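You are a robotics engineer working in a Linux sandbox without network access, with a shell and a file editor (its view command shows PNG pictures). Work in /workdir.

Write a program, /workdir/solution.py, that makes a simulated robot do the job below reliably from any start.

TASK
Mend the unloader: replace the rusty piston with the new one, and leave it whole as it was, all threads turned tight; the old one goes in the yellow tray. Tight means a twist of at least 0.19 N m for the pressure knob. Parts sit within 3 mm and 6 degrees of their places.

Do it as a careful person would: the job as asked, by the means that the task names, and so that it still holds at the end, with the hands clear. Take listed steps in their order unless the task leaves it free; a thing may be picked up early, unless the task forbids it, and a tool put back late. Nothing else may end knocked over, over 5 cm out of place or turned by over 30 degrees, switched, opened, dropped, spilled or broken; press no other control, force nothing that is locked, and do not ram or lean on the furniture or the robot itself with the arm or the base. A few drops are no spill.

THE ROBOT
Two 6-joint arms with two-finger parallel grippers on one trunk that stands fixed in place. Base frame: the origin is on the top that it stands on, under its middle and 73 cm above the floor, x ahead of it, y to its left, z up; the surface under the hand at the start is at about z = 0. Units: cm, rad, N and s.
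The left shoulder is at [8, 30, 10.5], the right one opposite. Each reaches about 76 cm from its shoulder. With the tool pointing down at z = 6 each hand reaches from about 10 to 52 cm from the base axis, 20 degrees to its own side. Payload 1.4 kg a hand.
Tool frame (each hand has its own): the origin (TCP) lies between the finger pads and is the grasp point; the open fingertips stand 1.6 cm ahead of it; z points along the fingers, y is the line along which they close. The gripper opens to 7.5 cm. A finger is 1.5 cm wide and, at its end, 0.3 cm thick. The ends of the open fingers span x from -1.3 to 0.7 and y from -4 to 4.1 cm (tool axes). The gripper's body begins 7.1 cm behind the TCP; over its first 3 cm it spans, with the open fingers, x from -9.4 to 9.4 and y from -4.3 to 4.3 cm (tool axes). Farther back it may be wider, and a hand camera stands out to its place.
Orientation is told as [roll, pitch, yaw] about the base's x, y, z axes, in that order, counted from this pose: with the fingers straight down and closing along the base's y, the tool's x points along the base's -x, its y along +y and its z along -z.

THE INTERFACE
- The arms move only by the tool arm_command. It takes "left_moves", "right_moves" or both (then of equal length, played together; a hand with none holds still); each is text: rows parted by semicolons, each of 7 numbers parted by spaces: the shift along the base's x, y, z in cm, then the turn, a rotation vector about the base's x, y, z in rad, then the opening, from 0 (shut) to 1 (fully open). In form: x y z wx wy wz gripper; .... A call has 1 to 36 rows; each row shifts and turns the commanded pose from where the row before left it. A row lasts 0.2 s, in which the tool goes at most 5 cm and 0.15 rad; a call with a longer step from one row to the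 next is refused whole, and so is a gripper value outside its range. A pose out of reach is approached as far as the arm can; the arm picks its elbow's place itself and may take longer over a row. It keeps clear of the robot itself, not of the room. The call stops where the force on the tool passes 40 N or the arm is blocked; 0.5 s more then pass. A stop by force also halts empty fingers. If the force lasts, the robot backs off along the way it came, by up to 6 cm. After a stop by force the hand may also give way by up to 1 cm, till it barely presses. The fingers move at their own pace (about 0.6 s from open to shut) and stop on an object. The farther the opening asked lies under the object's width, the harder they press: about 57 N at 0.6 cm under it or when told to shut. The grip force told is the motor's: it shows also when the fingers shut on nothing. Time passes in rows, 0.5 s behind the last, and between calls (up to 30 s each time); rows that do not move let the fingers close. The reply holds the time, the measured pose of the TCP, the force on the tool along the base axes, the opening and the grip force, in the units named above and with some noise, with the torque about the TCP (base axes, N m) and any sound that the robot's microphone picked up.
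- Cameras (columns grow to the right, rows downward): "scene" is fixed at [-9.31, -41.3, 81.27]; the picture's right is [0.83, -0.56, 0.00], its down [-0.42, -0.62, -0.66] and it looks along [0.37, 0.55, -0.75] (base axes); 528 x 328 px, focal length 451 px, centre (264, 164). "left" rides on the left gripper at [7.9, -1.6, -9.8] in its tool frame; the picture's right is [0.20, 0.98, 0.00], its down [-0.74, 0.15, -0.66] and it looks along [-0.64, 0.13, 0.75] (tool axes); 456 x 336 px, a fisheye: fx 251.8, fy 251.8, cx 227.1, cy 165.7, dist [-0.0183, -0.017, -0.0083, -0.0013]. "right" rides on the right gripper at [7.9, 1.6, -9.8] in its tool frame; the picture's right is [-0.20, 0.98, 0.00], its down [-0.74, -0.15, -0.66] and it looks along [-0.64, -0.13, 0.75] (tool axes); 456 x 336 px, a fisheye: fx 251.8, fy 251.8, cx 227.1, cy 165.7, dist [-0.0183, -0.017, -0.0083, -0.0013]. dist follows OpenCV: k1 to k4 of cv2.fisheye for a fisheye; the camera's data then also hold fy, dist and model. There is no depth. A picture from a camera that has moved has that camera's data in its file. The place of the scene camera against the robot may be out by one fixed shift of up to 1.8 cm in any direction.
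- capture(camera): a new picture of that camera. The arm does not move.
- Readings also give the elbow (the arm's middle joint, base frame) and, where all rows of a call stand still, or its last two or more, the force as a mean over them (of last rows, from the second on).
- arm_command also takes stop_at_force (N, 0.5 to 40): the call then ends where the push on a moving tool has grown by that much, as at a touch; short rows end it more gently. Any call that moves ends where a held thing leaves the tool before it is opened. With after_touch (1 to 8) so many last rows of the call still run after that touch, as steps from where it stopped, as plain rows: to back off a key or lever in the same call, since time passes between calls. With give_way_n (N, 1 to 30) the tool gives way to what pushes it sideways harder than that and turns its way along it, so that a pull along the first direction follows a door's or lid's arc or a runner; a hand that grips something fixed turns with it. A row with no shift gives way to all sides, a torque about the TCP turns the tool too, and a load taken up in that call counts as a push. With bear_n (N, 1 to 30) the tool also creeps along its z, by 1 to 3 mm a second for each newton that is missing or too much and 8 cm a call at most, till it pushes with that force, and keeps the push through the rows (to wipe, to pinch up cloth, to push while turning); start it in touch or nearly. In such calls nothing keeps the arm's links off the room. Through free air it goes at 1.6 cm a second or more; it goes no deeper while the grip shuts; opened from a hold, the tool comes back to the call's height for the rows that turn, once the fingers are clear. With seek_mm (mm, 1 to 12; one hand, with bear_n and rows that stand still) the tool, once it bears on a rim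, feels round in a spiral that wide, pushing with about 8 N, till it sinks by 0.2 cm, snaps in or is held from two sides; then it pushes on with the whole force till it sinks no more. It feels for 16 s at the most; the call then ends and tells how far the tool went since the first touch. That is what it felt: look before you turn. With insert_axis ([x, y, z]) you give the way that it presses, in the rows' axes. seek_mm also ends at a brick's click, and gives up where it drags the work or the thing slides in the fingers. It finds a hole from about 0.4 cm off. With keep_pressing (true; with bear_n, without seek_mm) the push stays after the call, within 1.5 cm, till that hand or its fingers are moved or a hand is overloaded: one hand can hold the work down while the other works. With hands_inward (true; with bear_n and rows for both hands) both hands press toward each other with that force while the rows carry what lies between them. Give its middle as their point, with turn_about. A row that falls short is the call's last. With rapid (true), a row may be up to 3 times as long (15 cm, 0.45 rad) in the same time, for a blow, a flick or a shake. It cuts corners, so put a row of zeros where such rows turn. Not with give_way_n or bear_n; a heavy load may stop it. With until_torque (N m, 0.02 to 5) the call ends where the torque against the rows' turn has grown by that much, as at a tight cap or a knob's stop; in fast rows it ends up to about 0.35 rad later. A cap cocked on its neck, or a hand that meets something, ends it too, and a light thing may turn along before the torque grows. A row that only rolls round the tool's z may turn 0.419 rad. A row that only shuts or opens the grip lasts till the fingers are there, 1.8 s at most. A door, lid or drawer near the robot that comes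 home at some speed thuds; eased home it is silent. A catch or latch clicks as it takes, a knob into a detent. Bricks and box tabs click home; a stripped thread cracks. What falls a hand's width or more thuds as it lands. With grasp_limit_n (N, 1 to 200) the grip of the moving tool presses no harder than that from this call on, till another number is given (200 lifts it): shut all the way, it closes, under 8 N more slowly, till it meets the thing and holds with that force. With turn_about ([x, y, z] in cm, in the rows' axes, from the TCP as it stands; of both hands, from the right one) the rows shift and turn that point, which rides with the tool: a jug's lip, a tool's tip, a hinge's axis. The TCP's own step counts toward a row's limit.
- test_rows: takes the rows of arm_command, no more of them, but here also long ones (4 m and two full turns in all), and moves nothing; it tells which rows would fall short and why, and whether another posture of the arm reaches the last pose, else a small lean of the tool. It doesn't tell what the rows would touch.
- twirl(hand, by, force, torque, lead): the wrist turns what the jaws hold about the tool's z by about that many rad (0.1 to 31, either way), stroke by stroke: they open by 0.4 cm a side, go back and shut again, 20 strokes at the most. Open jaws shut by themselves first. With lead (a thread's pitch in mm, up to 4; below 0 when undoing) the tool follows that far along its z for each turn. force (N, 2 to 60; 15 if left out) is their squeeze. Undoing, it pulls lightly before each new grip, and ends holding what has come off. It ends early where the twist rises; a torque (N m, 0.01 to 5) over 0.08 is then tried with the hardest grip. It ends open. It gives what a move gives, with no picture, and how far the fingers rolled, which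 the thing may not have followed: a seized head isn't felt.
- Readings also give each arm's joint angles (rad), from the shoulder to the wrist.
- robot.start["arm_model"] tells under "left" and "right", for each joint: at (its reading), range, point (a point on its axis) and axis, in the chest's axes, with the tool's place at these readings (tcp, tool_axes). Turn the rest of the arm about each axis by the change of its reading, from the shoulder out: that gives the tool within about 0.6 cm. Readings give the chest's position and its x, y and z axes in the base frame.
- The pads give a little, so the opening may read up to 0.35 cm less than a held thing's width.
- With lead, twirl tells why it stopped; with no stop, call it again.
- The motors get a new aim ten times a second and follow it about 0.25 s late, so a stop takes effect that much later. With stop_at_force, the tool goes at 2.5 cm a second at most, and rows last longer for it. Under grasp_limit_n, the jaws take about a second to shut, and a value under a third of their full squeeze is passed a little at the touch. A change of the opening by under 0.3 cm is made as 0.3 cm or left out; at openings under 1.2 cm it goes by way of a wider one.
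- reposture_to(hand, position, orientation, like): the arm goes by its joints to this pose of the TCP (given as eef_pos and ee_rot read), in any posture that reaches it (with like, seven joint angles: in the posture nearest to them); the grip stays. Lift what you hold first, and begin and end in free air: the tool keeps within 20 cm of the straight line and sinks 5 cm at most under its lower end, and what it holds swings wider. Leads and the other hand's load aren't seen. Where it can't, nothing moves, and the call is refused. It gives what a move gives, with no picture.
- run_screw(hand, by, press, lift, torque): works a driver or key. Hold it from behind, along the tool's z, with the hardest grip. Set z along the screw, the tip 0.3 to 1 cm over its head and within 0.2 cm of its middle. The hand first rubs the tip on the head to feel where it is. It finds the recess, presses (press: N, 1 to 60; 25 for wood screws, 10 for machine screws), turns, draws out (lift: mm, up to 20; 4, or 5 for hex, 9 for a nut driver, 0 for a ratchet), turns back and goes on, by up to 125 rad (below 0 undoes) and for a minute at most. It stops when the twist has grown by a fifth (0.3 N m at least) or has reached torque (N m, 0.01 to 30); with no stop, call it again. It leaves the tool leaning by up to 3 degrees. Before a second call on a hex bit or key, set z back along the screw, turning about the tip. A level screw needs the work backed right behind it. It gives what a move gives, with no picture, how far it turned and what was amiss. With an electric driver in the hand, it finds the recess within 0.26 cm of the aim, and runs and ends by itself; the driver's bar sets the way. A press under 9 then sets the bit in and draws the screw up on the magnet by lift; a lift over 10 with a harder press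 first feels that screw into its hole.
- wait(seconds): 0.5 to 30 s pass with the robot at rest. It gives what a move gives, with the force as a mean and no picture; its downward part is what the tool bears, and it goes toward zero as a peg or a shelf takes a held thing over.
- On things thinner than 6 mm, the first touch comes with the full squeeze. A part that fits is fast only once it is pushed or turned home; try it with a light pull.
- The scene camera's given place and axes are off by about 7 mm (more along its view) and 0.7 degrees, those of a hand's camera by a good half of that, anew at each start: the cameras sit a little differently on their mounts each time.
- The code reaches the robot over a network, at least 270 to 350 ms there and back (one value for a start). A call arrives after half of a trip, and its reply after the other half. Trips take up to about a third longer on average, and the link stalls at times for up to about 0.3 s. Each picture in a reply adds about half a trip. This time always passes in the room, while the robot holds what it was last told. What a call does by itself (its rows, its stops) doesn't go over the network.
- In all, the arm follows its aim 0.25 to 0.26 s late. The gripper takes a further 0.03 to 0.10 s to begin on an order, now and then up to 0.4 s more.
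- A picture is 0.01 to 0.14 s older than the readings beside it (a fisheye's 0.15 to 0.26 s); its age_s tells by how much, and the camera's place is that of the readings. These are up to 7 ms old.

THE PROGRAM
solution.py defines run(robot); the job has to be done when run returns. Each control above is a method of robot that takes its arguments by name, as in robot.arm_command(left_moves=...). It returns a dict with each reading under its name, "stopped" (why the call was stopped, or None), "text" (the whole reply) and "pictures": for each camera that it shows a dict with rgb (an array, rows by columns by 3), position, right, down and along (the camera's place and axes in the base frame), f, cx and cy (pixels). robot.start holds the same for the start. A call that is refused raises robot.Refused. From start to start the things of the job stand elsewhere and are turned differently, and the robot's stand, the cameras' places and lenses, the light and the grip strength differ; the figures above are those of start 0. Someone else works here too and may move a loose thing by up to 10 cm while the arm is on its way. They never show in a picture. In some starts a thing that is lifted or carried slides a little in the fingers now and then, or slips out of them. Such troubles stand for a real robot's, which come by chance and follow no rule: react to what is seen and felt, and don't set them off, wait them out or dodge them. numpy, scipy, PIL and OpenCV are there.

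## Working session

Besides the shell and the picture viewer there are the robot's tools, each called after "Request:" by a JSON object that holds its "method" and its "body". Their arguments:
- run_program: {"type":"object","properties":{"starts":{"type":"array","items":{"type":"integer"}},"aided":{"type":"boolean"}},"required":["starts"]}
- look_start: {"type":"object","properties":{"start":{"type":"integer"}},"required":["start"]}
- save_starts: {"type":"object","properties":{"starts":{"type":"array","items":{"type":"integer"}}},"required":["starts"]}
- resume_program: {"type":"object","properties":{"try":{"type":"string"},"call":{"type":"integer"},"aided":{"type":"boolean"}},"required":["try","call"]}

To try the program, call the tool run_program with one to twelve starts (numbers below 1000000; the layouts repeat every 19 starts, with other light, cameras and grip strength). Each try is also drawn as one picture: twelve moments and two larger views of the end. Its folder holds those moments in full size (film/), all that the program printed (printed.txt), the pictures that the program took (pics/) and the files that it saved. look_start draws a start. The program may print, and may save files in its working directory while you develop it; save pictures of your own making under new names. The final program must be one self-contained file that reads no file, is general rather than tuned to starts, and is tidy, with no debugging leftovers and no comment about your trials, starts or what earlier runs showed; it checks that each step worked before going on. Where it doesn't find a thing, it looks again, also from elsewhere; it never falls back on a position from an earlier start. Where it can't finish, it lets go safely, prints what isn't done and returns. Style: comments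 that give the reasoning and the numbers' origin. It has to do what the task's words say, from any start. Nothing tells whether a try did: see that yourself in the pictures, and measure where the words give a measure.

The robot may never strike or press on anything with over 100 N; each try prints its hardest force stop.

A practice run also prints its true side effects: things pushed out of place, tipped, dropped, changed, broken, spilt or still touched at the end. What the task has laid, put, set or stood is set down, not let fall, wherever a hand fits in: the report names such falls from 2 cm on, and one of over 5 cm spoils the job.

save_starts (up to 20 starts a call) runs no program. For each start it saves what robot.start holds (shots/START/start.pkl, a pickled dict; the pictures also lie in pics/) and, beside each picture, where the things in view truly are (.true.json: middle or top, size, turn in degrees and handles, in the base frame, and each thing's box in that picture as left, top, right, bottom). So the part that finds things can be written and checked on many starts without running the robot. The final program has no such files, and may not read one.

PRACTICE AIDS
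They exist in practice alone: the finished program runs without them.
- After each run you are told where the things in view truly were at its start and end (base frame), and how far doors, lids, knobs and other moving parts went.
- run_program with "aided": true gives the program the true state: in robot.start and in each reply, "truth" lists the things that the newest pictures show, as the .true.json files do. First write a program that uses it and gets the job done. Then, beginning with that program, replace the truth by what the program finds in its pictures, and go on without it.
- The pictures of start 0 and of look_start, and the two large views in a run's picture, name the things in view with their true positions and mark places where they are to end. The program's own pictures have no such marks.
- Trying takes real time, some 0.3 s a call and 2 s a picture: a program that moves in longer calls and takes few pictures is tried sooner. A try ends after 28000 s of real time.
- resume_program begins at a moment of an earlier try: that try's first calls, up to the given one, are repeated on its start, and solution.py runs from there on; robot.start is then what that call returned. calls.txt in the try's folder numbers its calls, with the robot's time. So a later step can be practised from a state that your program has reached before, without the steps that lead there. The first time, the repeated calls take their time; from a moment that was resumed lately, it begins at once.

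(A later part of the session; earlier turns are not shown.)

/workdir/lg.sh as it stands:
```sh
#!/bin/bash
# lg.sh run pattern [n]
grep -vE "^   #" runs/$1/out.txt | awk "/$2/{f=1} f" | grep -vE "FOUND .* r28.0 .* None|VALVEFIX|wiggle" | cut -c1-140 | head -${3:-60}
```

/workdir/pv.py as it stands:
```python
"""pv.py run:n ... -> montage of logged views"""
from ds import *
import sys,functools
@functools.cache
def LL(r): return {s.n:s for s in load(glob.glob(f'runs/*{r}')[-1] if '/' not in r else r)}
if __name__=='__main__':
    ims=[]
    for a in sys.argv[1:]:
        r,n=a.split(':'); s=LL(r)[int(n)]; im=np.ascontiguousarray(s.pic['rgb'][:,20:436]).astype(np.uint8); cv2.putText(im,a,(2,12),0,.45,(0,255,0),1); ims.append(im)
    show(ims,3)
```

Request:
{"method": "run_program", "body": {"starts": [236,239,240,241,242,243,244,245,246,247,248,249], "aided": true}}

```text
start 236: the program ran to its end; ended at 630 s after 378 calls; force stops 0; side effects: none; picture: runs/049_start236/film.png
truly, at the start (base frame, cm): new piston middle [37.0, -9.5, 2.2], turned 72.0 degrees; pressure knob middle [29.5, -3.0, 7.4], turned -90.0 degrees; scrap top [20.1, -16.1, 0.4], turned -68.0 degrees; green spray tip middle [37.3, 26.5, 2.1], turned -90.0 degrees; red spray tip middle [32.9, 26.5, 2.1], turned -90.0 degrees; nozzle cone middle [30.5, -33.0, 3.4], turned -90.0 degrees; black spray tip middle [28.5, 26.5, 2.1], turned -90.0 degrees; rotor middle [33.5, -41.0, 1.9], turned -90.0 degrees; white spray tip middle [24.1, 26.5, 2.1], turned -90.0 degrees; control panel middle [32.0, 46.5, 2.3], turned -90.0 degrees; gauze filter middle [24.5, -41.0, 1.3], turned -90.0 degrees; leaflet middle [57.9, 46.5, 13.3], turned -90.0 degrees; nozzle inlet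 body middle [30.5, -52.0, 2.2], turned -90.0 degrees; yellow tray middle [20.1, -16.1, 1.1], turned -68.0 degrees; pressure gauge middle [18.3, 42.0, 1.4], turned -65.0 degrees; leaflet middle [57.9, -52.0, 13.3], turned -90.0 degrees
truly, at the end (base frame, cm): new piston middle [29.5, -3.0, 5.2], turned 88.0 degrees; pressure knob middle [29.5, -3.0, 7.4], turned -107.0 degrees; rusty piston middle [20.0, -16.5, 2.6], turned -87.0 degrees; scrap top [20.1, -16.1, 0.4], turned -68.0 degrees; white spray tip middle [24.1, 26.5, 2.1], turned -90.0 degrees; nozzle cone middle [30.5, -33.0, 3.4], turned -90.0 degrees; black spray tip middle [28.5, 26.5, 2.1], turned -90.0 degrees; gauze filter middle [24.5, -41.0, 1.3], turned -90.0 degrees; rotor middle [33.5, -41.0, 1.9], turned -90.0 degrees; control panel middle [32.0, 46.5, 2.3], turned -90.0 degrees; yellow tray middle [20.1, -16.1, 1.1], turned -68.0 degrees; nozzle inlet body middle [30.5, -52.0, 2.2], turned -90.0 degrees; leaflet middle [57.9, 46.5, 13.3], turned -90.0 degrees; leaflet middle [57.9, -52.0, 13.3], turned -90.0 degrees; leaflet middle [51.1, -3.2, 13.3], turned -87.0 degrees
['Done: the new piston is in the valve and the rusty one in the tray.', 'END', 'cpu 46 t 630.1 calls 378']

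start 239: the program ran to its end; ended at 1699 s after 449 calls; force stops 0; side effects: none; picture: runs/049_start239/film.png
truly, at the start (base frame, cm): new piston middle [10.4, 17.2, 2.2], turned -50.0 degrees; pressure knob middle [24.5, 12.0, 7.4], turned -90.0 degrees; scrap top [20.9, -4.9, 0.4], turned -92.0 degrees; leaflet middle [52.9, -37.0, 13.3], turned -90.0 degrees; rotor middle [28.5, -26.0, 1.9], turned -90.0 degrees; green spray tip middle [32.3, 41.5, 2.1], turned -90.0 degrees; red spray tip middle [27.9, 41.5, 2.1], turned -90.0 degrees; nozzle inlet body middle [25.5, -37.0, 2.2], turned -90.0 degrees; nozzle cone middle [25.5, -18.0, 3.4], turned -90.0 degrees; leaflet middle [48.7, 11.0, 13.3], turned -98.0 degrees; black spray tip middle [23.5, 41.5, 2.1], turned -90.0 degrees; yellow tray middle [20.9, -4.9, 1.1], turned -92.0 degrees; leaflet middle [52.9, 61.5, 13.3], turned -90.0 degrees; control panel middle [27.0, 61.5, 2.3], turned -90.0 degrees
truly, at the end (base frame, cm): new piston middle [10.4, 17.2, 2.2], turned -50.0 degrees; piston guide middle [22.1, 38.1, 1.5], turned -12.0 degrees; blue spring middle [33.5, 19.3, 1.6], turned -144.0 degrees; pressure knob middle [14.2, 10.7, 3.0], turned -11.0 degrees; rusty piston middle [24.5, 12.0, 5.2], turned -90.0 degrees; scrap top [20.9, -4.9, 0.4], turned -92.0 degrees; nozzle inlet body middle [25.5, -37.0, 2.2], turned -90.0 degrees; gauze filter middle [19.5, -26.0, 1.3], turned -90.0 degrees; rotor middle [28.5, -26.0, 1.9], turned -90.0 degrees; nozzle cone middle [25.5, -18.0, 3.4], turned -90.0 degrees; yellow tray middle [20.9, -4.9, 1.1], turned -92.0 degrees; leaflet middle [48.7, 11.0, 13.3], turned -98.0 degrees; white spray tip middle [19.1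, 41.5, 2.1], turned -90.0 degrees; black spray tip middle [23.5, 41.5, 2.1], turned -90.0 degrees; leaflet middle [52.9, -37.0, 13.3], turned -90.0 degrees; red spray tip middle [27.9, 41.5, 2.1], turned -90.0 degrees
['RuntimeError: CAP', '', 'cpu 907 t 1681.7 calls 448']

start 240: the program ran to its end; ended at 823 s after 500 calls; force stops 0; side effects: none; picture: runs/049_start240/film.png
truly, at the start (base frame, cm): new piston middle [29.2, 4.3, 2.2], turned 32.0 degrees; pressure knob middle [34.5, 2.0, 7.4], turned -90.0 degrees; scrap top [26.9, -11.2, 0.4], turned -87.0 degrees; red spray tip middle [37.9, 31.5, 2.1], turned -90.0 degrees; green spray tip middle [42.3, 31.5, 2.1], turned -90.0 degrees; nozzle cone middle [35.5, -28.0, 3.4], turned -90.0 degrees; black spray tip middle [33.5, 31.5, 2.1], turned -90.0 degrees; rotor middle [38.5, -36.0, 1.9], turned -90.0 degrees; white spray tip middle [29.1, 31.5, 2.1], turned -90.0 degrees; gauze filter middle [29.5, -36.0, 1.3], turned -90.0 degrees; yellow spray tip middle [24.7, 31.5, 2.1], turned -90.0 degrees; nozzle inlet body middle [35.5, -47.0, 2.2], turned -90.0 degrees; hour meter middle [23.5, 39.0, 1.3], turned -102.0 degrees; control panel middle [37.0, 51.5, 2.3], turned -90.0 degrees; yellow tray middle [26.9, -11.2, 1.1], turned -87.0 degrees; pressure gauge middle [23.3, 47.0, 1.4], turned -65.0 degrees
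truly, at the end (base frame, cm): pressure knob middle [34.5, 2.0, 7.4], turned 26.0 degrees; rusty piston middle [27.4, -11.4, 2.6], turned -169.0 degrees; scrap top [27.0, -11.2, 0.4], turned -87.0 degrees; gauze filter middle [29.5, -36.0, 1.3], turned -90.0 degrees; black spray tip middle [33.5, 31.5, 2.1], turned -90.0 degrees; nozzle cone middle [35.5, -28.0, 3.4], turned -90.0 degrees; red spray tip middle [37.9, 31.5, 2.1], turned -90.0 degrees; rotor middle [38.5, -36.0, 1.9], turned -90.0 degrees; nozzle inlet body middle [35.5, -47.0, 2.2], turned -90.0 degrees; green spray tip middle [42.3, 31.5, 2.1], turned -90.0 degrees; yellow tray middle [27.0, -11.2, 1.1], turned -87.0 degrees; control panel middle [37.0, 51.5, 2.3], turned -90.0 degrees; leaflet middle [62.9, -47.0, 13.3], turned -90.0 degrees
['Done: the new piston is in the valve and the rusty one in the tray.', 'END', 'cpu 130 t 822.5 calls 500']

start 241: the program ran to its end; ended at 608 s after 380 calls; force stops 0; side effects: none; picture: runs/049_start241/film.png
truly, at the start (base frame, cm): new piston middle [25.6, 7.2, 2.2], turned 10.0 degrees; pressure knob middle [29.5, -3.0, 7.4], turned -90.0 degrees; scrap top [26.5, -16.8, 0.4], turned -89.0 degrees; green spray tip middle [37.3, 26.5, 2.1], turned -90.0 degrees; red spray tip middle [32.9, 26.5, 2.1], turned -90.0 degrees; nozzle cone middle [30.5, -33.0, 3.4], turned -90.0 degrees; black spray tip middle [28.5, 26.5, 2.1], turned -90.0 degrees; rotor middle [33.5, -41.0, 1.9], turned -90.0 degrees; white spray tip middle [24.1, 26.5, 2.1], turned -90.0 degrees; control panel middle [32.0, 46.5, 2.3], turned -90.0 degrees; yellow tray middle [26.5, -16.8, 1.1], turned -89.0 degrees; gauze filter middle [24.5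, -41.0, 1.3], turned -90.0 degrees; yellow spray tip middle [19.7, 26.5, 2.1], turned -90.0 degrees; hour meter middle [18.5, 34.0, 1.3], turned -102.0 degrees; leaflet middle [57.9, 46.5, 13.3], turned -90.0 degrees; nozzle inlet body middle [30.5, -52.0, 2.2], turned -90.0 degrees
truly, at the end (base frame, cm): new piston middle [29.5, -3.0, 5.2], turned -2.0 degrees; pressure knob middle [29.5, -3.0, 7.4], turned -103.0 degrees; rusty piston middle [26.7, -16.8, 2.6], turned -106.0 degrees; scrap top [26.5, -16.8, 0.4], turned -89.0 degrees; yellow spray tip middle [19.7, 26.5, 2.1], turned -90.0 degrees; white spray tip middle [24.1, 26.5, 2.1], turned -90.0 degrees; hour meter middle [18.5, 34.0, 1.3], turned -102.0 degrees; nozzle cone middle [30.5, -33.0, 3.4], turned -90.0 degrees; black spray tip middle [28.5, 26.5, 2.1], turned -90.0 degrees; gauze filter middle [24.5, -41.0, 1.3], turned -90.0 degrees; pressure gauge middle [18.3, 42.0, 1.4], turned -65.0 degrees; red spray tip middle [32.9, 26.5, 2.1], turned -90.0 degrees; rotor middle [33.5, -41.0, 1.9], turned -90.0 degrees; green spray tip middle [37.3, 26.5, 2.1], turned -90.0 degrees; control panel middle [32.0, 46.5, 2.3], turned -90.0 degrees; soap knob middle [18.8, 48.9, 0.9], turned -130.0 degrees
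['Done: the new piston is in the valve and the rusty one in the tray.', 'END', 'cpu 28 t 608.2 calls 380']

start 242: the program ran to its end; ended at 687 s after 436 calls; force stops 0; side effects: none; picture: runs/049_start242/film.png
truly, at the start (base frame, cm): new piston middle [29.7, 26.5, 2.2], turned -135.0 degrees; pressure knob middle [34.5, 12.0, 7.4], turned -90.0 degrees; scrap top [35.1, -5.6, 0.4], turned -123.0 degrees; rotor middle [38.5, -26.0, 1.9], turned -90.0 degrees; nozzle inlet body middle [35.5, -37.0, 2.2], turned -90.0 degrees; red spray tip middle [37.9, 41.5, 2.1], turned -90.0 degrees; green spray tip middle [42.3, 41.5, 2.1], turned -90.0 degrees; nozzle cone middle [35.5, -18.0, 3.4], turned -90.0 degrees; gauze filter middle [29.5, -26.0, 1.3], turned -90.0 degrees; black spray tip middle [33.5, 41.5, 2.1], turned -90.0 degrees; white spray tip middle [29.1, 41.5, 2.1], turned -90.0 degrees; yellow spray tip middle [24.7, 41.5, 2.1], turned -90.0 degrees; leaflet middle [62.9, -37.0, 13.3], turned -90.0 degrees; leaflet middle [57.8, 9.6, 13.3], turned -98.0 degrees; yellow tray middle [35.1, -5.6, 1.1], turned -123.0 degrees; hour meter middle [23.5, 49.0, 1.3], turned -102.0 degrees
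truly, at the end (base frame, cm): pressure knob middle [34.5, 12.0, 7.4], turned -170.0 degrees; rusty piston middle [35.6, -5.6, 2.6], turned -91.0 degrees; scrap top [35.1, -5.6, 0.4], turned -123.0 degrees; yellow spray tip middle [24.7, 41.5, 2.1], turned -90.0 degrees; white spray tip middle [29.1, 41.5, 2.1], turned -90.0 degrees; gauze filter middle [29.5, -26.0, 1.3], turned -90.0 degrees; black spray tip middle [33.5, 41.5, 2.1], turned -90.0 degrees; nozzle inlet body middle [35.5, -37.0, 2.2], turned -90.0 degrees; hour meter middle [23.5, 49.0, 1.3], turned -102.0 degrees; red spray tip middle [37.9, 41.5, 2.1], turned -90.0 degrees; nozzle cone middle [35.5, -18.0, 3.4], turned -90.0 degrees; green spray tip middle [42.3, 41.5, 2.1], turned -90.0 degrees; pressure gauge middle [23.3, 57.0, 1.4], turned -65.0 degrees; yellow tray middle [35.1, -5.6, 1.1], turned -123.0 degrees; soap knob middle [23.8, 63.9, 0.9], turned -130.0 degrees; control panel middle [37.0, 61.5, 2.3], turned -90.0 degrees
['Done: the new piston is in the valve and the rusty one in the tray.', 'END', 'cpu 47 t 686.4 calls 436']

start 243: the program ran to its end; ended at 650 s after 387 calls; force stops 0; side effects: none; picture: runs/049_start243/film.png
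truly, at the start (base frame, cm): new piston middle [16.4, 16.7, 2.2], turned 120.0 degrees; pressure knob middle [24.5, -3.0, 7.4], turned -90.0 degrees; scrap top [23.7, -20.6, 0.4], turned -68.0 degrees; green spray tip middle [32.3, 26.5, 2.1], turned -90.0 degrees; red spray tip middle [27.9, 26.5, 2.1], turned -90.0 degrees; nozzle cone middle [25.5, -33.0, 3.4], turned -90.0 degrees; black spray tip middle [23.5, 26.5, 2.1], turned -90.0 degrees; rotor middle [28.5, -41.0, 1.9], turned -90.0 degrees; leaflet middle [52.9, 46.5, 13.3], turned -90.0 degrees; yellow tray middle [23.7, -20.6, 1.1], turned -68.0 degrees; control panel middle [27.0, 46.5, 2.3], turned -90.0 degrees; leaflet middle [50.5, -7.3, 13.3], turned -91.0 degrees; gauze filter middle [19.5, -41.0, 1.3], turned -90.0 degrees; leaflet middle [52.9, -52.0, 13.3], turned -90.0 degrees; nozzle inlet body middle [25.5, -52.0, 2.2], turned -90.0 degrees
truly, at the end (base frame, cm): new piston middle [24.5, -3.0, 5.2], turned 99.0 degrees; pressure knob middle [24.5, -3.0, 7.4], turned -58.0 degrees; rusty piston middle [23.1, -20.7, 2.6], turned -65.0 degrees; scrap top [23.7, -20.6, 0.4], turned -68.0 degrees; nozzle cone middle [25.5, -33.0, 3.4], turned -90.0 degrees; black spray tip middle [23.5, 26.5, 2.1], turned -90.0 degrees; red spray tip middle [27.9, 26.5, 2.1], turned -90.0 degrees; gauze filter middle [19.5, -41.0, 1.3], turned -90.0 degrees; rotor middle [28.5, -41.0, 1.9], turned -90.0 degrees; green spray tip middle [32.3, 26.5, 2.1], turned -90.0 degrees; control panel middle [27.0, 46.5, 2.3], turned -90.0 degrees; yellow tray middle [23.7, -20.6, 1.1], turned -68.0 degrees; nozzle inlet body middle [25.5, -52.0, 2.2], turned -90.0 degrees; leaflet middle [52.9, 46.5, 13.3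], turned -90.0 degrees; leaflet middle [52.9, -52.0, 13.3], turned -90.0 degrees; leaflet middle [50.5, -7.3, 13.3], turned -91.0 degrees
['Done: the new piston is in the valve and the rusty one in the tray.', 'END', 'cpu 36 t 649.4 calls 387']

start 244: the program ran to its end; ended at 600 s after 392 calls; force stops 0; side effects: none; picture: runs/049_start244/film.png
truly, at the start (base frame, cm): new piston middle [22.2, 11.9, 2.2], turned -51.0 degrees; pressure knob middle [29.5, -3.0, 7.4], turned -90.0 degrees; scrap top [18.5, -10.3, 0.4], turned -78.0 degrees; green spray tip middle [37.3, 26.5, 2.1], turned -90.0 degrees; red spray tip middle [32.9, 26.5, 2.1], turned -90.0 degrees; nozzle cone middle [30.5, -33.0, 3.4], turned -90.0 degrees; black spray tip middle [28.5, 26.5, 2.1], turned -90.0 degrees; rotor middle [33.5, -41.0, 1.9], turned -90.0 degrees; white spray tip middle [24.1, 26.5, 2.1], turned -90.0 degrees; control panel middle [32.0, 46.5, 2.3], turned -90.0 degrees; gauze filter middle [24.5, -41.0, 1.3], turned -90.0 degrees; hour meter middle [18.5, 34.0, 1.3], turned -102.0 degrees; leaflet middle [57.9, 46.5, 13.3], turned -90.0 degrees; nozzle inlet body middle [30.5, -52.0, 2.2], turned -90.0 degrees; pressure gauge middle [18.3, 42.0, 1.4], turned -65.0 degrees; leaflet middle [57.9, -52.0, 13.3], turned -90.0 degrees
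truly, at the end (base frame, cm): new piston middle [29.5, -3.0, 5.2], turned -71.0 degrees; pressure knob middle [29.5, -3.0, 7.4], turned 70.0 degrees; rusty piston middle [18.5, -10.6, 2.6], turned -81.0 degrees; scrap top [18.5, -10.3, 0.4], turned -78.0 degrees; white spray tip middle [24.1, 26.5, 2.1], turned -90.0 degrees; nozzle cone middle [30.5, -33.0, 3.4], turned -90.0 degrees; black spray tip middle [28.5, 26.5, 2.1], turned -90.0 degrees; gauze filter middle [24.5, -41.0, 1.3], turned -90.0 degrees; rotor middle [33.5, -41.0, 1.9], turned -90.0 degrees; nozzle inlet body middle [30.5, -52.0, 2.2], turned -90.0 degrees; yellow tray middle [18.5, -10.3, 1.1], turned -78.0 degrees; leaflet middle [57.9, 46.5, 13.3], turned -90.0 degrees; leaflet middle [57.9, -52.0, 13.3], turned -90.0 degrees; leaflet middle [51.1, -2.8, 13.3], turned -92.0 degrees
['Done: the new piston is in the valve and the rusty one in the tray.', 'END', 'cpu 43 t 600.0 calls 392']

start 245: the program ran to its end; ended at 1779 s after 856 calls; force stops 0; side effects: none; picture: runs/049_start245/film.png
truly, at the start (base frame, cm): new piston middle [25.0, -9.2, 2.2], turned 63.0 degrees; pressure knob middle [29.5, -3.0, 7.4], turned -90.0 degrees; scrap top [32.8, 14.8, 0.4], turned -148.0 degrees; green spray tip middle [37.3, 26.5, 2.1], turned -90.0 degrees; red spray tip middle [32.9, 26.5, 2.1], turned -90.0 degrees; nozzle cone middle [30.5, -33.0, 3.4], turned -90.0 degrees; black spray tip middle [28.5, 26.5, 2.1], turned -90.0 degrees; rotor middle [33.5, -41.0, 1.9], turned -90.0 degrees; white spray tip middle [24.1, 26.5, 2.1], turned -90.0 degrees; yellow tray middle [32.8, 14.8, 1.1], turned -148.0 degrees; control panel middle [32.0, 46.5,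 2.3], turned -90.0 degrees; gauze filter middle [24.5, -41.0, 1.3], turned -90.0 degrees; leaflet middle [57.9, 46.5, 13.3], turned -90.0 degrees; nozzle inlet body middle [30.5, -52.0, 2.2], turned -90.0 degrees; pressure gauge middle [18.3, 42.0, 1.4], turned -65.0 degrees; leaflet middle [57.9, -52.0, 13.3], turned -90.0 degrees
truly, at the end (base frame, cm): piston guide middle [29.5, -3.0, 5.9], turned -72.0 degrees; blue spring middle [29.6, -3.1, 8.1], turned -48.0 degrees; pressure knob middle [6.2, -16.3, 2.3], turned -89.0 degrees; rusty piston middle [31.4, 13.2, 2.6], turned 5.0 degrees; scrap top [32.8, 14.8, 0.4], turned -148.0 degrees; hour meter middle [18.5, 34.0, 1.3], turned -102.0 degrees; yellow spray tip middle [19.7, 26.5, 2.1], turned -90.0 degrees; white spray tip middle [24.1, 26.5, 2.1], turned -90.0 degrees; nozzle cone middle [30.5, -33.0, 3.4], turned -90.0 degrees; black spray tip middle [28.5, 26.5, 2.1], turned -90.0 degrees; pressure gauge middle [18.3, 42.0, 1.4], turned -65.0 degrees; gauze filter middle [24.5, -41.0, 1.3], turned -90.0 degrees; red spray tip middle [32.9, 26.5, 2.1], turned -90.0 degrees; rotor middle [33.5, -41.0, 1.9], turned -90.0 degrees; soap knob middle [18.8, 48.9, 0.9], turned -130.0 degrees; control panel middle [32.0, 46.5, 2.3], turned -90.0 degrees
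['Stopped: the knob is lost. Not done: knob to the valve.', 'END', 'cpu 563 t 1778.5 calls 856']

start 246: the program ran to its end; ended at 725 s after 363 calls; force stops 0; side effects: none; picture: runs/049_start246/film.png
truly, at the start (base frame, cm): new piston middle [32.8, -9.6, 2.2], turned 102.0 degrees; pressure knob middle [34.5, 2.0, 7.4], turned -90.0 degrees; scrap top [22.3, -2.6, 0.4], turned -93.0 degrees; red spray tip middle [37.9, 31.5, 2.1], turned -90.0 degrees; green spray tip middle [42.3, 31.5, 2.1], turned -90.0 degrees; nozzle cone middle [35.5, -28.0, 3.4], turned -90.0 degrees; black spray tip middle [33.5, 31.5, 2.1], turned -90.0 degrees; rotor middle [38.5, -36.0, 1.9], turned -90.0 degrees; white spray tip middle [29.1, 31.5, 2.1], turned -90.0 degrees; gauze filter middle [29.5, -36.0, 1.3], turned -90.0 degrees; yellow spray tip middle [24.7, 31.5, 2.1], turned -90.0 degrees; nozzle inlet body middle [35.5, -47.0, 2.2], turned -90.0 degrees; hour meter middle [23.5, 39.0, 1.3], turned -102.0 degrees; control panel middle [37.0, 51.5, 2.3], turned -90.0 degrees; pressure gauge middle [23.3, 47.0, 1.4], turned -65.0 degrees; leaflet middle [57.6, 6.9, 13.3], turned -94.0 degrees
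truly, at the end (base frame, cm): new piston middle [34.5, 2.0, 5.2], turned 113.0 degrees; piston guide middle [25.9, 9.4, 1.1], turned -175.0 degrees; blue spring middle [34.5, 13.7, 1.6], turned -75.0 degrees; pressure knob middle [28.6, 18.0, 3.0], turned 3.0 degrees; rusty piston middle [25.5, 2.9, 2.9], turned -170.0 degrees; scrap top [25.5, 2.8, 0.7], turned -92.0 degrees; yellow spray tip middle [24.7, 31.5, 2.1], turned -90.0 degrees; white spray tip middle [29.1, 31.5, 2.1], turned -90.0 degrees; hour meter middle [23.5, 39.0, 1.3], turned -102.0 degrees; gauze filter middle [29.5, -36.0, 1.3], turned -90.0 degrees; black spray tip middle [33.5, 31.5, 2.1], turned -90.0 degrees; nozzle cone middle [35.5, -28.0, 3.4], turned -90.0 degrees; pressure gauge middle [23.3, 47.0, 1.4], turned -65.0 degrees; red spray tip middle [37.9, 31.5, 2.1], turned -90.0 degrees; rotor middle [38.5, -36.0, 1.9], turned -90.0 degrees; green spray tip middle [42.3, 31.5, 2.1], turned -90.0 degrees
['Stopped: the guide does not get to the valve. Not done: guide to the valve, spring to the valve, knob to the valve.', 'END', 'cpu 127 t 725.0 calls 363']

start 247: the program ran to its end; ended at 1012 s after 683 calls; force stops 0; side effects: none; picture: runs/049_start247/film.png
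truly, at the start (base frame, cm): new piston middle [38.5, 5.2, 2.2], turned -63.0 degrees; pressure knob middle [29.5, 2.0, 7.4], turned -90.0 degrees; scrap top [16.3, -1.6, 0.4], turned 167.0 degrees; green spray tip middle [37.3, 31.5, 2.1], turned -90.0 degrees; red spray tip middle [32.9, 31.5, 2.1], turned -90.0 degrees; nozzle cone middle [30.5, -28.0, 3.4], turned -90.0 degrees; rotor middle [33.5, -36.0, 1.9], turned -90.0 degrees; black spray tip middle [28.5, 31.5, 2.1], turned -90.0 degrees; white spray tip middle [24.1, 31.5, 2.1], turned -90.0 degrees; gauze filter middle [24.5, -36.0, 1.3], turned -90.0 degrees; nozzle inlet body middle [30.5, -47.0, 2.2], turned -90.0 degrees; control panel middle [32.0, 51.5, 2.3], turned -90.0 degrees; leaflet middle [57.9, -47.0, 13.3], turned -90.0 degrees; hour meter middle [18.5, 39.0, 1.3], turned -102.0 degrees; leaflet middle [57.9, 51.5, 13.3], turned -90.0 degrees; leaflet middle [55.7, 5.2, 13.3], turned -90.0 degrees
truly, at the end (base frame, cm): pressure knob middle [29.5, 2.0, 7.4], turned 130.0 degrees; rusty piston middle [16.2, -1.9, 2.6], turned -103.0 degrees; scrap top [16.3, -1.6, 0.4], turned 167.0 degrees; yellow spray tip middle [19.7, 31.5, 2.1], turned -90.0 degrees; white spray tip middle [24.1, 31.5, 2.1], turned -90.0 degrees; gauze filter middle [24.5, -36.0, 1.3], turned -90.0 degrees; black spray tip middle [28.5, 31.5, 2.1], turned -90.0 degrees; hour meter middle [18.5, 39.0, 1.3], turned -102.0 degrees; nozzle cone middle [30.5, -28.0, 3.4], turned -90.0 degrees; red spray tip middle [32.9, 31.5, 2.1], turned -90.0 degrees; rotor middle [33.5, -36.0, 1.9], turned -90.0 degrees; pressure gauge middle [18.3, 47.0, 1.4], turned -65.0 degrees; green spray tip middle [37.3, 31.5,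 2.1], turned -90.0 degrees; nozzle inlet body middle [30.5, -47.0, 2.2], turned -90.0 degrees; control panel middle [32.0, 51.5, 2.3], turned -90.0 degrees; yellow tray middle [16.3, -1.6, 1.1], turned 167.0 degrees
['Done: the new piston is in the valve and the rusty one in the tray.', 'END', 'cpu 95 t 1012.1 calls 683']

start 248: the program ran to its end; ended at 692 s after 411 calls; force stops 0; side effects: none; picture: runs/049_start248/film.png
truly, at the start (base frame, cm): new piston middle [26.3, -2.5, 2.2], turned 46.0 degrees; pressure knob middle [34.5, 2.0, 7.4], turned -90.0 degrees; scrap top [34.5, -13.8, 0.4], turned -59.0 degrees; red spray tip middle [37.9, 31.5, 2.1], turned -90.0 degrees; green spray tip middle [42.3, 31.5, 2.1], turned -90.0 degrees; nozzle cone middle [35.5, -28.0, 3.4], turned -90.0 degrees; black spray tip middle [33.5, 31.5, 2.1], turned -90.0 degrees; rotor middle [38.5, -36.0, 1.9], turned -90.0 degrees; white spray tip middle [29.1, 31.5, 2.1], turned -90.0 degrees; gauze filter middle [29.5, -36.0, 1.3], turned -90.0 degrees; yellow spray tip middle [24.7, 31.5, 2.1], turned -90.0 degrees; yellow tray middle [34.5, -13.8, 1.1], turned -59.0 degrees; nozzle inlet body middle [35.5, -47.0, 2.2], turned -90.0 degrees; hour meter middle [23.5, 39.0, 1.3], turned -102.0 degrees; control panel middle [37.0, 51.5, 2.3], turned -90.0 degrees; pressure gauge middle [23.3, 47.0, 1.4], turned -65.0 degrees
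truly, at the end (base frame, cm): pressure knob middle [34.5, 2.0, 7.4], turned 59.0 degrees; rusty piston middle [34.2, -13.7, 1.2], turned -85.0 degrees; scrap top [34.0, -13.8, 0.4], turned -59.0 degrees; yellow spray tip middle [24.7, 31.5, 2.1], turned -90.0 degrees; white spray tip middle [29.1, 31.5, 2.1], turned -90.0 degrees; hour meter middle [23.5, 39.0, 1.3], turned -102.0 degrees; gauze filter middle [29.5, -36.0, 1.3], turned -90.0 degrees; black spray tip middle [33.5, 31.5, 2.1], turned -90.0 degrees; nozzle cone middle [35.5, -28.0, 3.4], turned -90.0 degrees; pressure gauge middle [23.3, 47.0, 1.4], turned -65.0 degrees; red spray tip middle [37.9, 31.5, 2.1], turned -90.0 degrees; rotor middle [38.5, -36.0, 1.9], turned -90.0 degrees; nozzle inlet body middle [35.5, -47.0, 2.2], turned -90.0 degrees; green spray tip middle [42.3, 31.5, 2.1], turned -90.0 degrees; soap knob middle [23.8, 53.9, 0.9], turned -130.0 degrees; control panel middle [37.0, 51.5, 2.3], turned -90.0 degrees
['Done: the new piston is in the valve and the rusty one in the tray.', 'END', 'cpu 57 t 692.2 calls 411']

start 249: the program ran to its end; ended at 685 s after 400 calls; force stops 0; side effects: none; picture: runs/049_start249/film.png
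truly, at the start (base frame, cm): new piston middle [19.6, 20.4, 2.2], turned 55.0 degrees; pressure knob middle [34.5, 7.0, 7.4], turned -90.0 degrees; scrap top [24.4, -5.8, 0.4], turned -85.0 degrees; rotor middle [38.5, -31.0, 1.9], turned -90.0 degrees; red spray tip middle [37.9, 36.5, 2.1], turned -90.0 degrees; green spray tip middle [42.3, 36.5, 2.1], turned -90.0 degrees; nozzle cone middle [35.5, -23.0, 3.4], turned -90.0 degrees; black spray tip middle [33.5, 36.5, 2.1], turned -90.0 degrees; gauze filter middle [29.5, -31.0, 1.3], turned -90.0 degrees; white spray tip middle [29.1, 36.5, 2.1], turned -90.0 degrees; nozzle inlet body middle [35.5, -42.0, 2.2], turned -90.0 degrees; yellow spray tip middle [24.7, 36.5, 2.1], turned -90.0 degrees; hour meter middle [23.5, 44.0, 1.3], turned -102.0 degrees; leaflet middle [62.9, -42.0, 13.3], turned -90.0 degrees; control panel middle [37.0, 56.5, 2.3], turned -90.0 degrees; leaflet middle [57.5, 6.8, 13.3], turned -86.0 degrees
truly, at the end (base frame, cm): pressure knob middle [34.5, 7.0, 7.4], turned 55.0 degrees; rusty piston middle [24.3, -5.9, 2.6], turned -174.0 degrees; scrap top [24.4, -5.8, 0.4], turned -85.0 degrees; yellow spray tip middle [24.7, 36.5, 2.1], turned -90.0 degrees; white spray tip middle [29.1, 36.5, 2.1], turned -90.0 degrees; gauze filter middle [29.5, -31.0, 1.3], turned -90.0 degrees; hour meter middle [23.5, 44.0, 1.3], turned -102.0 degrees; black spray tip middle [33.5, 36.5, 2.1], turned -90.0 degrees; nozzle cone middle [35.5, -23.0, 3.4], turned -90.0 degrees; red spray tip middle [37.9, 36.5, 2.1], turned -90.0 degrees; nozzle inlet body middle [35.5, -42.0, 2.2], turned -90.0 degrees; rotor middle [38.5, -31.0, 1.9], turned -90.0 degrees; pressure gauge middle [23.3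, 52.0, 1.4], turned -65.0 degrees; green spray tip middle [42.3, 36.5, 2.1], turned -90.0 degrees; soap knob middle [23.8, 58.9, 0.9], turned -130.0 degrees; control panel middle [37.0, 56.5, 2.3], turned -90.0 degrees
['Done: the new piston is in the valve and the rusty one in the tray.', 'END', 'cpu 67 t 684.5 calls 400']
```

```bash
cd /workdir; grep -vE "^   #|VALVEFIX|wiggle|FOUND .* r28.0 .* None|HELD" runs/049_start246/out.txt | cut -c1-130 | sed -n 14,120p
```

```text
  FOUND new piston #41 r35.0 0.44 (array([33.4 , -9.92,  2.09]), 0)
> locate new piston #41 t69.8
  PART new piston #41 [-0.    0.11  0.  ] tilt 0 believed 0 same at [ 33.36 -10.06   2.15]
  BENCH valve [35.06  1.65  0.  ] -0.0 main left leaflet [48.46  1.65  0.  ] [ 1.   -0.06  0.  ] tray (array([22.8 , -3.12,  0.  ]
  LEAFLET err 0.3 -4.0 -3
  TRAY err [-0.06 -0.17] 1.2355004501467874
> bring knob bench #41 t69.8
> take_from_valve knob #41 t69.8
> rest right #41 t69.8
> unscrew left #44 t89.9
> park left knob #86 t182.9
  SPOT knob (array([26.06,  9.  ,  0.  ]), np.float64(1.8)) pitch 0.01
  FOUND knob #103 r2.0 0.97 (array([26.1 ,  8.96,  3.03]), 0)
  PART knob #103 [ 0.16  0.09 -0.05] tilt 0 believed 0 same at [26.1   8.96  3.03]
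> bring spring bench #103 t201.0
> take_from_valve spring #103 t201.0
> park left spring #111 t210.8
  SPOT spring (array([35.06, 13.41,  0.  ]), np.float64(1.8)) pitch -0.00
  FOUND spring #128 r2.0 0.99 (array([35.1 , 13.39,  1.49]), 0)
  PART spring #128 [-0.04 -0.04 -0.01] tilt 0 believed 0 same at [35.1  13.39  1.49]
> bring guide bench #128 t228.5
> take_from_valve guide #128 t228.5
> park left guide #137 t239.6
  SPOT guide (array([27.56, 16.36,  0.  ]), np.float64(1.05)) pitch 0.00
  DROP moving guide bench 3 of 15
The guide was dropped on purpose.
> recover guide #145 t245.4
> seek_in_valve guide #146 t246.7
  INVALVE guide #149 0.29 [-0.08 -0.08  4.2 ]
> locate guide #149 t249.2
  FOUND guide #152 r28.0 0.59 (array([23.71,  3.82,  0.96]), 180)
  FOUND guide #155 r28.0 0.74 (array([23.66,  3.59,  0.99]), 180)
  PART guide #155 [0.1  0.06 0.15] tilt 180 believed 180 same at [23.66  3.59  0.99]
> bring rusty piston tray #155 t275.1
> take_from_valve rusty piston #155 t275.1
  DROP lifting rusty piston 3 of 7
The rusty piston was dropped on purpose.
> recover rusty piston #171 t311.3
> seek_in_valve rusty piston #172 t312.5
> take_from_valve rusty piston #172 t312.5
> scrap left rusty piston #183 t323.7
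  FOUND guide #186 r6.0 0.99 (array([23.67,  3.61,  0.67]), 0)
  FOUND rusty piston #195 r2.0 1.00 (array([22.92, -3.13,  2.64]), 0)
  PART rusty piston #195 [ 0.14 -0.03 -0.09] tilt 0 believed 0 same at [22.92 -3.13  2.64]
> bring new piston valve #195 t340.1
  GRASP new piston left spin 1.65 pitch 0.0 op 4.4
> take_from_bench new piston #196 t340.1
  FOUND new piston #198 r2.0 0.48 (array([ 33.52, -10.03,   2.15]), 0)
  PART new piston #198 [-0.16  0.08 -0.  ] tilt 0 believed 0 same at [ 33.52 -10.03   2.15]
  FOUND new piston #200 r2.0 0.52 (array([33.47, -9.94,  2.01]), 0)
  PART new piston #200 [-0.11 -0.01  0.14] tilt 0 believed 0 same at [33.47 -9.94  2.01]
  FOUND new piston #203 r2.0 0.59 (array([33.54, -9.89,  2.02]), 0)
  PART new piston #203 [-0.17 -0.06  0.13] tilt 0 believed 0 same at [33.54 -9.89  2.02]
> insert left new piston #206 t355.4
> lower_in left new piston #215 t366.1
  INVALVE new piston #231 0.61 [-0.08  0.    3.  ]
> bring guide valve #231 t383.9
  GRASP guide None
> make_room guide #231 t383.9
> bring knob side #231 t383.9
  GRASP knob left spin 1.65 pitch 0.0 op 7.1
> take_from_bench knob #232 t383.9
  FOUND knob #234 r2.0 0.96 (array([26.25,  9.1 ,  2.99]), 0)
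  PART knob #234 [-0.09 -0.06 -0.01] tilt 0 believed 0 same at [26.25  9.1   2.99]
  FOUND guide #234 r6.0 1.00 (array([23.8 ,  3.72,  0.66]), 0)
  FOUND knob #236 r2.0 0.97 (array([26.26,  9.11,  2.99]), 0)
  PART knob #236 [-0.1  -0.06 -0.01] tilt 0 believed 0 same at [26.26  9.11  2.99]
  FOUND guide #236 r6.0 1.00 (array([23.78,  3.71,  0.73]), 0)
  FOUND knob #239 r2.0 0.89 (array([26.16,  9.15,  3.01]), 0)
  PART knob #239 [ 0.01 -0.1  -0.04] tilt 0 believed 0 same at [26.16  9.15  3.01]
> park left knob #243 t406.0
  SPOT knob (array([29.06, 17.83,  0.  ]), np.float64(0.45)) pitch 0.01
  FOUND knob #260 r2.0 0.97 (array([29.11, 17.81,  2.96]), 0)
  PART knob #260 [ 0.05 -0.16  0.02] tilt 0 believed 0 same at [29.11 17.81  2.96]
  GRASP guide right spin 0.45 pitch 0.0 op 5.6
> take_from_bench guide #261 t424.0
> rest left #261 t424.0
  FOUND guide #264 r3.5 0.85 (array([23.56,  3.66,  1.15]), 180)
  PART guide #264 [ 0.2  -0.01 -0.  ] tilt 180 believed 180 same at [23.56  3.66  1.15]
  FOUND guide #266 r3.5 0.79 (array([23.53,  3.71,  1.16]), 180)
  PART guide #266 [ 0.23 -0.06 -0.02] tilt 180 believed 180 same at [23.53  3.71  1.16]
  FOUND rusty piston #266 r6.0 0.81 (array([22.85, -3.04,  2.77]), 0)
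  GRASP guide left spin 0.90 pitch 0.7 op 5.6
> take_from_bench guide #267 t440.2
> rest right #267 t440.2
  FOUND guide #270 r3.5 0.88 (array([23.62,  3.65,  0.93]), 180)
  PART guide #270 [ 0.15 -0.    0.22] tilt 180 believed 180 same at [23.62  3.65  0.93]
  FOUND rusty piston #270 r6.0 1.00 (array([22.87, -3.14,  2.57]), 0)
> insert left guide new piston #279 t472.4
> park left guide #279 t472.4
  SPOT guide (array([26.06,  9.  ,  0.  ]), np.float64(0.75)) pitch 0.72
  FOUND guide #295 r3.5 0.92 (array([26.56,  8.92,  1.14]), 180)
  PART guide #295 [-0.1   0.13  0.01] tilt 180 believed 180 same at [26.56  8.92  1.14]
  GRASP guide left spin 0.75 pitch 0.7 op 5.6
> take_from_bench guide #296 t489.0
  FOUND guide #298 r3.5 0.90 (array([26.54,  9.13,  0.78]), 180)
  PART guide #298 [-0.08 -0.08  0.37] tilt 180 believed 180 same at [26.54  9.13  0.78]
  FOUND rusty piston #298 r6.0 0.97 (array([26.25,  2.49,  2.59]), 0)
  GRASP guide right spin 0.45 pitch 0.3 op 5.6
> take_from_bench guide #299 t494.4
> rest left #299 t494.4
  FOUND guide #302 r3.5 0.85 (array([26.23,  9.2 ,  1.25]), 180)
  PART guide #302 [ 0.23 -0.15 -0.1 ] tilt 180 believed 180 same at [26.23  9.2   1.25]
  FOUND rusty piston #302 r6.0 0.55 (array([26.01,  2.92,  2.55]), 0)
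  GRASP guide left spin 0.75 pitch 0.7 op 5.6
> take_from_bench guide #303 t510.4
> rest right #303 t510.4
```

View /workdir/runs/049_start246/film.png

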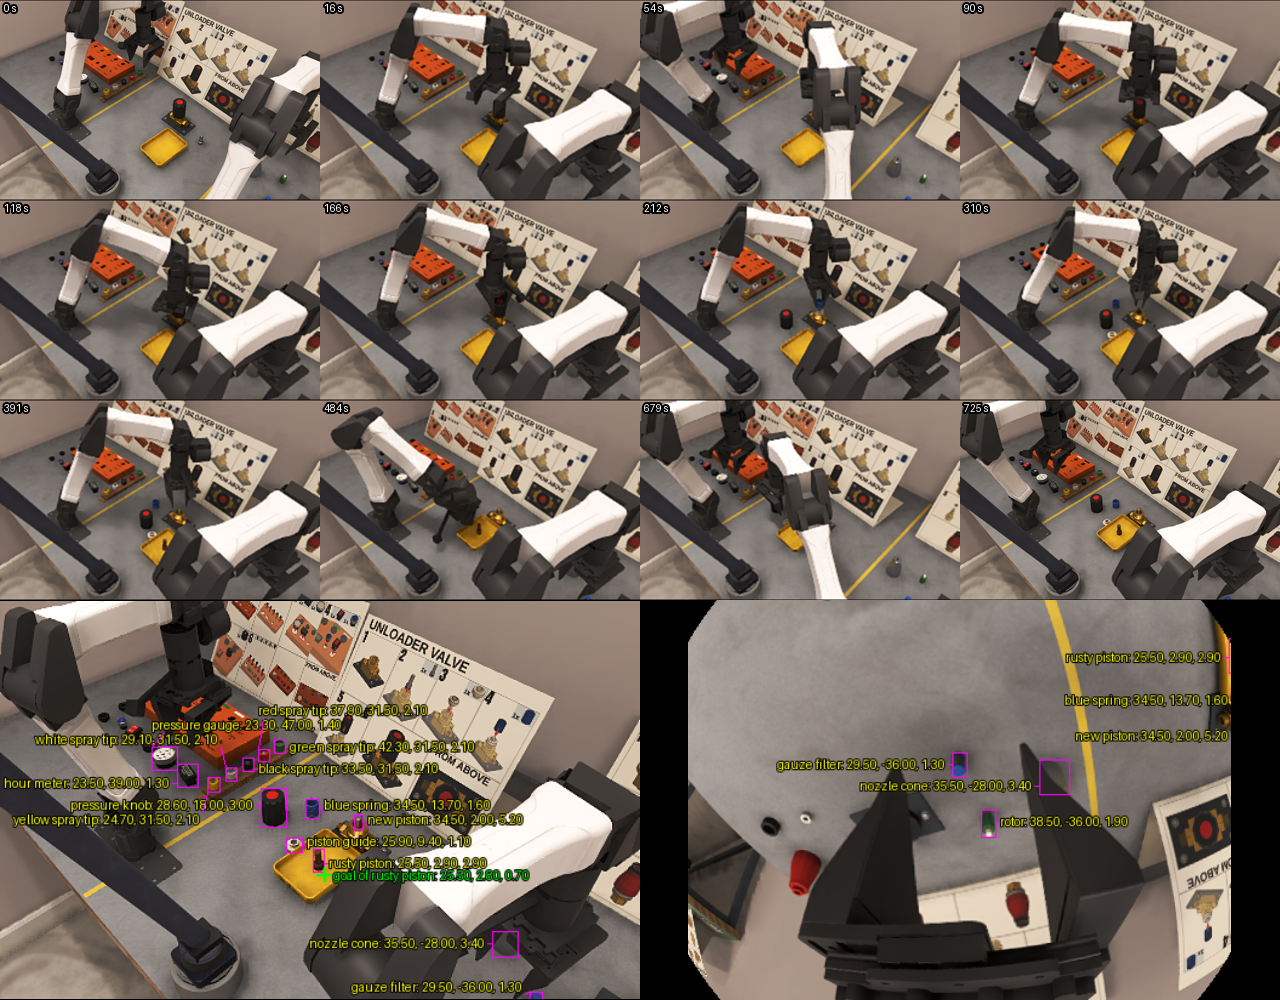

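```bash
cd /workdir && awk '/PART guide #270/{f=1} f' runs/049_start246/out.txt | head -34 | cut -c1-150; echo ...; awk '/rest right #303/{f=1} f' runs/049_start246/out.txt | grep -vE "^   #|VALVEFIX|wiggle|FOUND|HELD|rest" | cut -c1-110 | head -50; python pv.py 049_start246:264 049_start246:270 049_start246:279 049_start246:286 049_start246:295 049_start246:302 2>&1 | tail -1
```

```text
  PART guide #270 [ 0.15 -0.    0.22] tilt 180 believed 180 same at [23.62  3.65  0.93]
  FOUND rusty piston #270 r6.0 1.00 (array([22.87, -3.14,  2.57]), 0)
   #271 t459.7 l n13 [23.18, 3.78, 5.14] [0.071, -0.709, -0.189] F[0.2, 0.0, 0.5] Tz0.02 op5.5  
   #272 t461.2 l n3 [23.14, 3.79, 2.76] [0.071, -0.709, -0.19] F[1.1, 0.6, 2.3] Tz-0.07 op5.5  
   #273 t462.2 l n1 [23.1, 3.87, 2.38] [0.077, -0.712, -0.185] F[0.5, -0.5, 2.2] Tz0.0 op5.5  
   #274 t463.2 l n1 [23.21, 3.67, 2.35] [0.066, -0.718, -0.176] F[0.4, 0.3, 0.8] Tz0.02 op5.5  
   #275 t464.2 l n1 [23.34, 3.46, 2.29] [0.053, -0.73, -0.166] F[0.3, 1.2, 3.7] Tz-0.05 op5.5  
   #276 t470.0 l n1 [23.39, 3.42, 2.33] [0.049, -0.735, -0.161] F[0.5, 0.9, 4.0] Tz-0.04 op3.14  
   #277 t471.0 l n1 [23.39, 3.42, 2.33] [0.049, -0.735, -0.161] F[-0.1, 0.5, 4.0] Tz-0.06 op3.14  
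   #278 t472.4 l n3 [23.2, 4.17, 4.23] [0.089, -0.719, -0.187] F[0.1, -0.4, -1.9] Tz-0.01 op3.14  
  HELD guide #279 true-believed (tool axes) [-0.12  0.27 -0.05] tilt 178 believed 179.0
> insert left guide new piston #279 t472.4
> park left guide #279 t472.4
  SPOT guide (array([26.06,  9.  ,  0.  ]), np.float64(0.75)) pitch 0.72
   #286 t478.5 l n11 [25.47, 9.67, 8.69] [0.117, -0.707, -0.192] F[0.6, -1.5, -1.2] Tz0.01 op3.14  
  HELD guide #287 true-believed (tool axes) [ 0.15  0.08 -0.03] tilt 177 believed 177.9
   #288 t481.4 l n6 [25.44, 9.71, 3.26] [0.11, -0.705, -0.187] F[0.4, 0.6, -0.3] Tz0.01 op3.14  
   #289 t482.4 l n1 [25.57, 9.48, 3.08] [0.099, -0.712, -0.182] F[-0.7, -0.5, -0.8] Tz-0.04 op3.14  
   #290 t483.4 l n1 [25.84, 9.17, 2.91] [0.08, -0.731, -0.163] F[0.1, 0.5, 1.9] Tz-0.01 op3.14  
   #291 t484.4 l n1 [26.01, 9.05, 2.83] [0.072, -0.74, -0.149] F[-0.8, 0.7, 1.8] Tz-0.06 op3.14  
   #292 t485.5 l n1 [26.08, 9.04, 2.85] [0.075, -0.745, -0.152] F[-1.1, 1.4, 1.0] Tz0.0 op3.14  
   #293 t486.7 l n1 [26.04, 9.02, 2.83] [0.073, -0.742, -0.152] F[-0.2, -0.5, 0.7] Tz0.03 op5.54  
   #294 t489.0 l n7 [26.01, 8.97, 9.25] [0.072, -0.74, -0.153] F[0.8, 0.3, -3.0] Tz-0.05 op5.54  
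  FOUND guide #295 r3.5 0.92 (array([26.56,  8.92,  1.14]), 180)
  PART guide #295 [-0.1   0.13  0.01] tilt 180 believed 180 same at [26.56  8.92  1.14]
  GRASP guide left spin 0.75 pitch 0.7 op 5.6
> take_from_bench guide #296 t489.0
   #297 t494.4 l n11 [25.99, 9.13, 9.33] [0.005, -0.018, -0.127] F[-0.2, 0.0, 0.3] Tz-0.01 op5.54  
  FOUND guide #298 r3.5 0.90 (array([26.54,  9.13,  0.78]), 180)
  PART guide #298 [-0.08 -0.08  0.37] tilt 180 believed 180 same at [26.54  9.13  0.78]
  FOUND rusty piston #298 r6.0 0.97 (array([26.25,  2.49,  2.59]), 0)
  GRASP guide right spin 0.45 pitch 0.3 op 5.6
> take_from_bench guide #299 t494.4
> rest left #299 t494.4
...
  PART guide #306 [0.13 0.   0.23] tilt 180 believed 180 same at [26.33  9.05  0.91]
  GRASP guide right spin 0.45 pitch 0.3 op 5.6
> take_from_bench guide #307 t523.3
  PART guide #310 [ 0.19 -0.15 -0.04] tilt 180 believed 180 same at [26.27  9.2   1.19]
  GRASP guide left spin 0.75 pitch 0.7 op 5.6
> take_from_bench guide #311 t539.2
  PART guide #314 [0.15 0.02 0.17] tilt 180 believed 180 same at [26.31  9.03  0.97]
  GRASP guide right spin 0.15 pitch 0.0 op 4.3
> take_from_bench guide #315 t552.2
  PART guide #318 [ 0.18 -0.17 -0.03] tilt 180 believed 180 same at [26.29  9.22  1.18]
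  GRASP guide left spin 0.75 pitch 0.7 op 5.6
> take_from_bench guide #319 t566.1
  PART guide #322 [0.08 0.01 0.26] tilt 180 believed 180 same at [26.38  9.04  0.88]
  GRASP guide right spin 0.45 pitch 0.3 op 5.6
> take_from_bench guide #323 t578.9
  PART guide #326 [ 0.2  -0.09 -0.18] tilt 180 believed 180 same at [26.26  9.14  1.33]
  GRASP guide left spin 0.75 pitch 0.7 op 5.6
> take_from_bench guide #327 t594.9
  PART guide #330 [ 0.16 -0.03  0.16] tilt 180 believed 180 same at [26.3   9.08  0.99]
  GRASP guide right spin 0.15 pitch 0.0 op 4.3
> take_from_bench guide #331 t607.9
  PART guide #334 [ 0.19 -0.17 -0.04] tilt 180 believed 180 same at [26.27  9.22  1.19]
  GRASP guide left spin 0.75 pitch 0.7 op 5.6
> take_from_bench guide #335 t621.8
  PART guide #338 [0.14 0.03 0.17] tilt 180 believed 180 same at [26.32  9.02  0.98]
  GRASP guide right spin 0.45 pitch 0.3 op 5.6
> take_from_bench guide #339 t634.5
  PART guide #342 [ 0.22 -0.13 -0.08] tilt 180 believed 180 same at [26.24  9.18  1.22]
  GRASP guide left spin 0.75 pitch 0.7 op 5.6
> take_from_bench guide #343 t650.4
  PART guide #346 [0.13 0.01 0.21] tilt 180 believed 180 same at [26.33  9.04  0.93]
  GRASP guide right spin 0.45 pitch 0.3 op 5.6
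> take_from_bench guide #347 t663.3
  PART guide #350 [ 0.21 -0.15 -0.09] tilt 180 believed 180 same at [26.25  9.2   1.23]
  GRASP guide left spin 0.60 pitch 0.7 op 5.6
> take_from_bench guide #351 t679.3
  PART guide #354 [ 0.27 -0.   -0.01] tilt 180 believed 180 same at [26.2   9.05  1.15]
  GRASP guide right spin 0.30 pitch 0.0 op 5.6
> take_from_bench guide #355 t692.4
  PART guide #358 [ 0.24 -0.15 -0.04] tilt 180 believed 180 same at [26.23  9.2   1.19]
  GRASP guide left spin 0.75 pitch 0.7 op 5.6
> take_from_bench guide #359 t706.2
  PART guide #362 [0.11 0.01 0.24] tilt 180 believed 180 same at [26.35  9.04  0.91]
Stopped: the guide does not get to the valve. Not done: guide to the valve, spring to the valve, knob to the v
> withdraw  #362 t718.9
END
cpu 127 t 725.0 calls 363
KeyError: 286
```

```bash
cd /workdir && ./lg.sh 049_start239 "DROP .* guide" 28; echo; ./lg.sh 049_start245 "DROP .* knob valve" 400 | grep -vE "rest|> take|> locate|> recover" | head -64
```

```text
  DROP moving guide bench 4 of 16
The guide was dropped on purpose.
> recover guide #144 t252.1
> seek_in_valve guide #145 t253.3
  INVALVE guide #148 0.20 [0.08 0.08 4.6 ]
> locate guide #148 t256.0
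> rest left #173 t384.0
> rest right #195 t491.2
> rest left #205 t547.5
> take_from_valve guide #208 t567.8
> rest right #209 t567.8
The guide is not between the fingers.
> recover guide #219 t595.1
> seek_in_valve guide #221 t597.4
  INVALVE guide #224 0.08 [-0.07 -0.6   7.  ]
> locate guide #224 t600.0
> rest left #252 t756.7
> rest right #268 t843.7
> take_from_valve guide #280 t910.9
The guide is not between the fingers.
> recover guide #289 t929.5
> seek_in_valve guide #291 t931.9
  INVALVE guide #294 0.10 [-0.08 -0.08  4.  ]
> locate guide #294 t934.5
> rest left #322 t1094.0
> rest right #338 t1179.8
> take_from_valve guide #350 t1251.6
The guide is not between the fingers.
```

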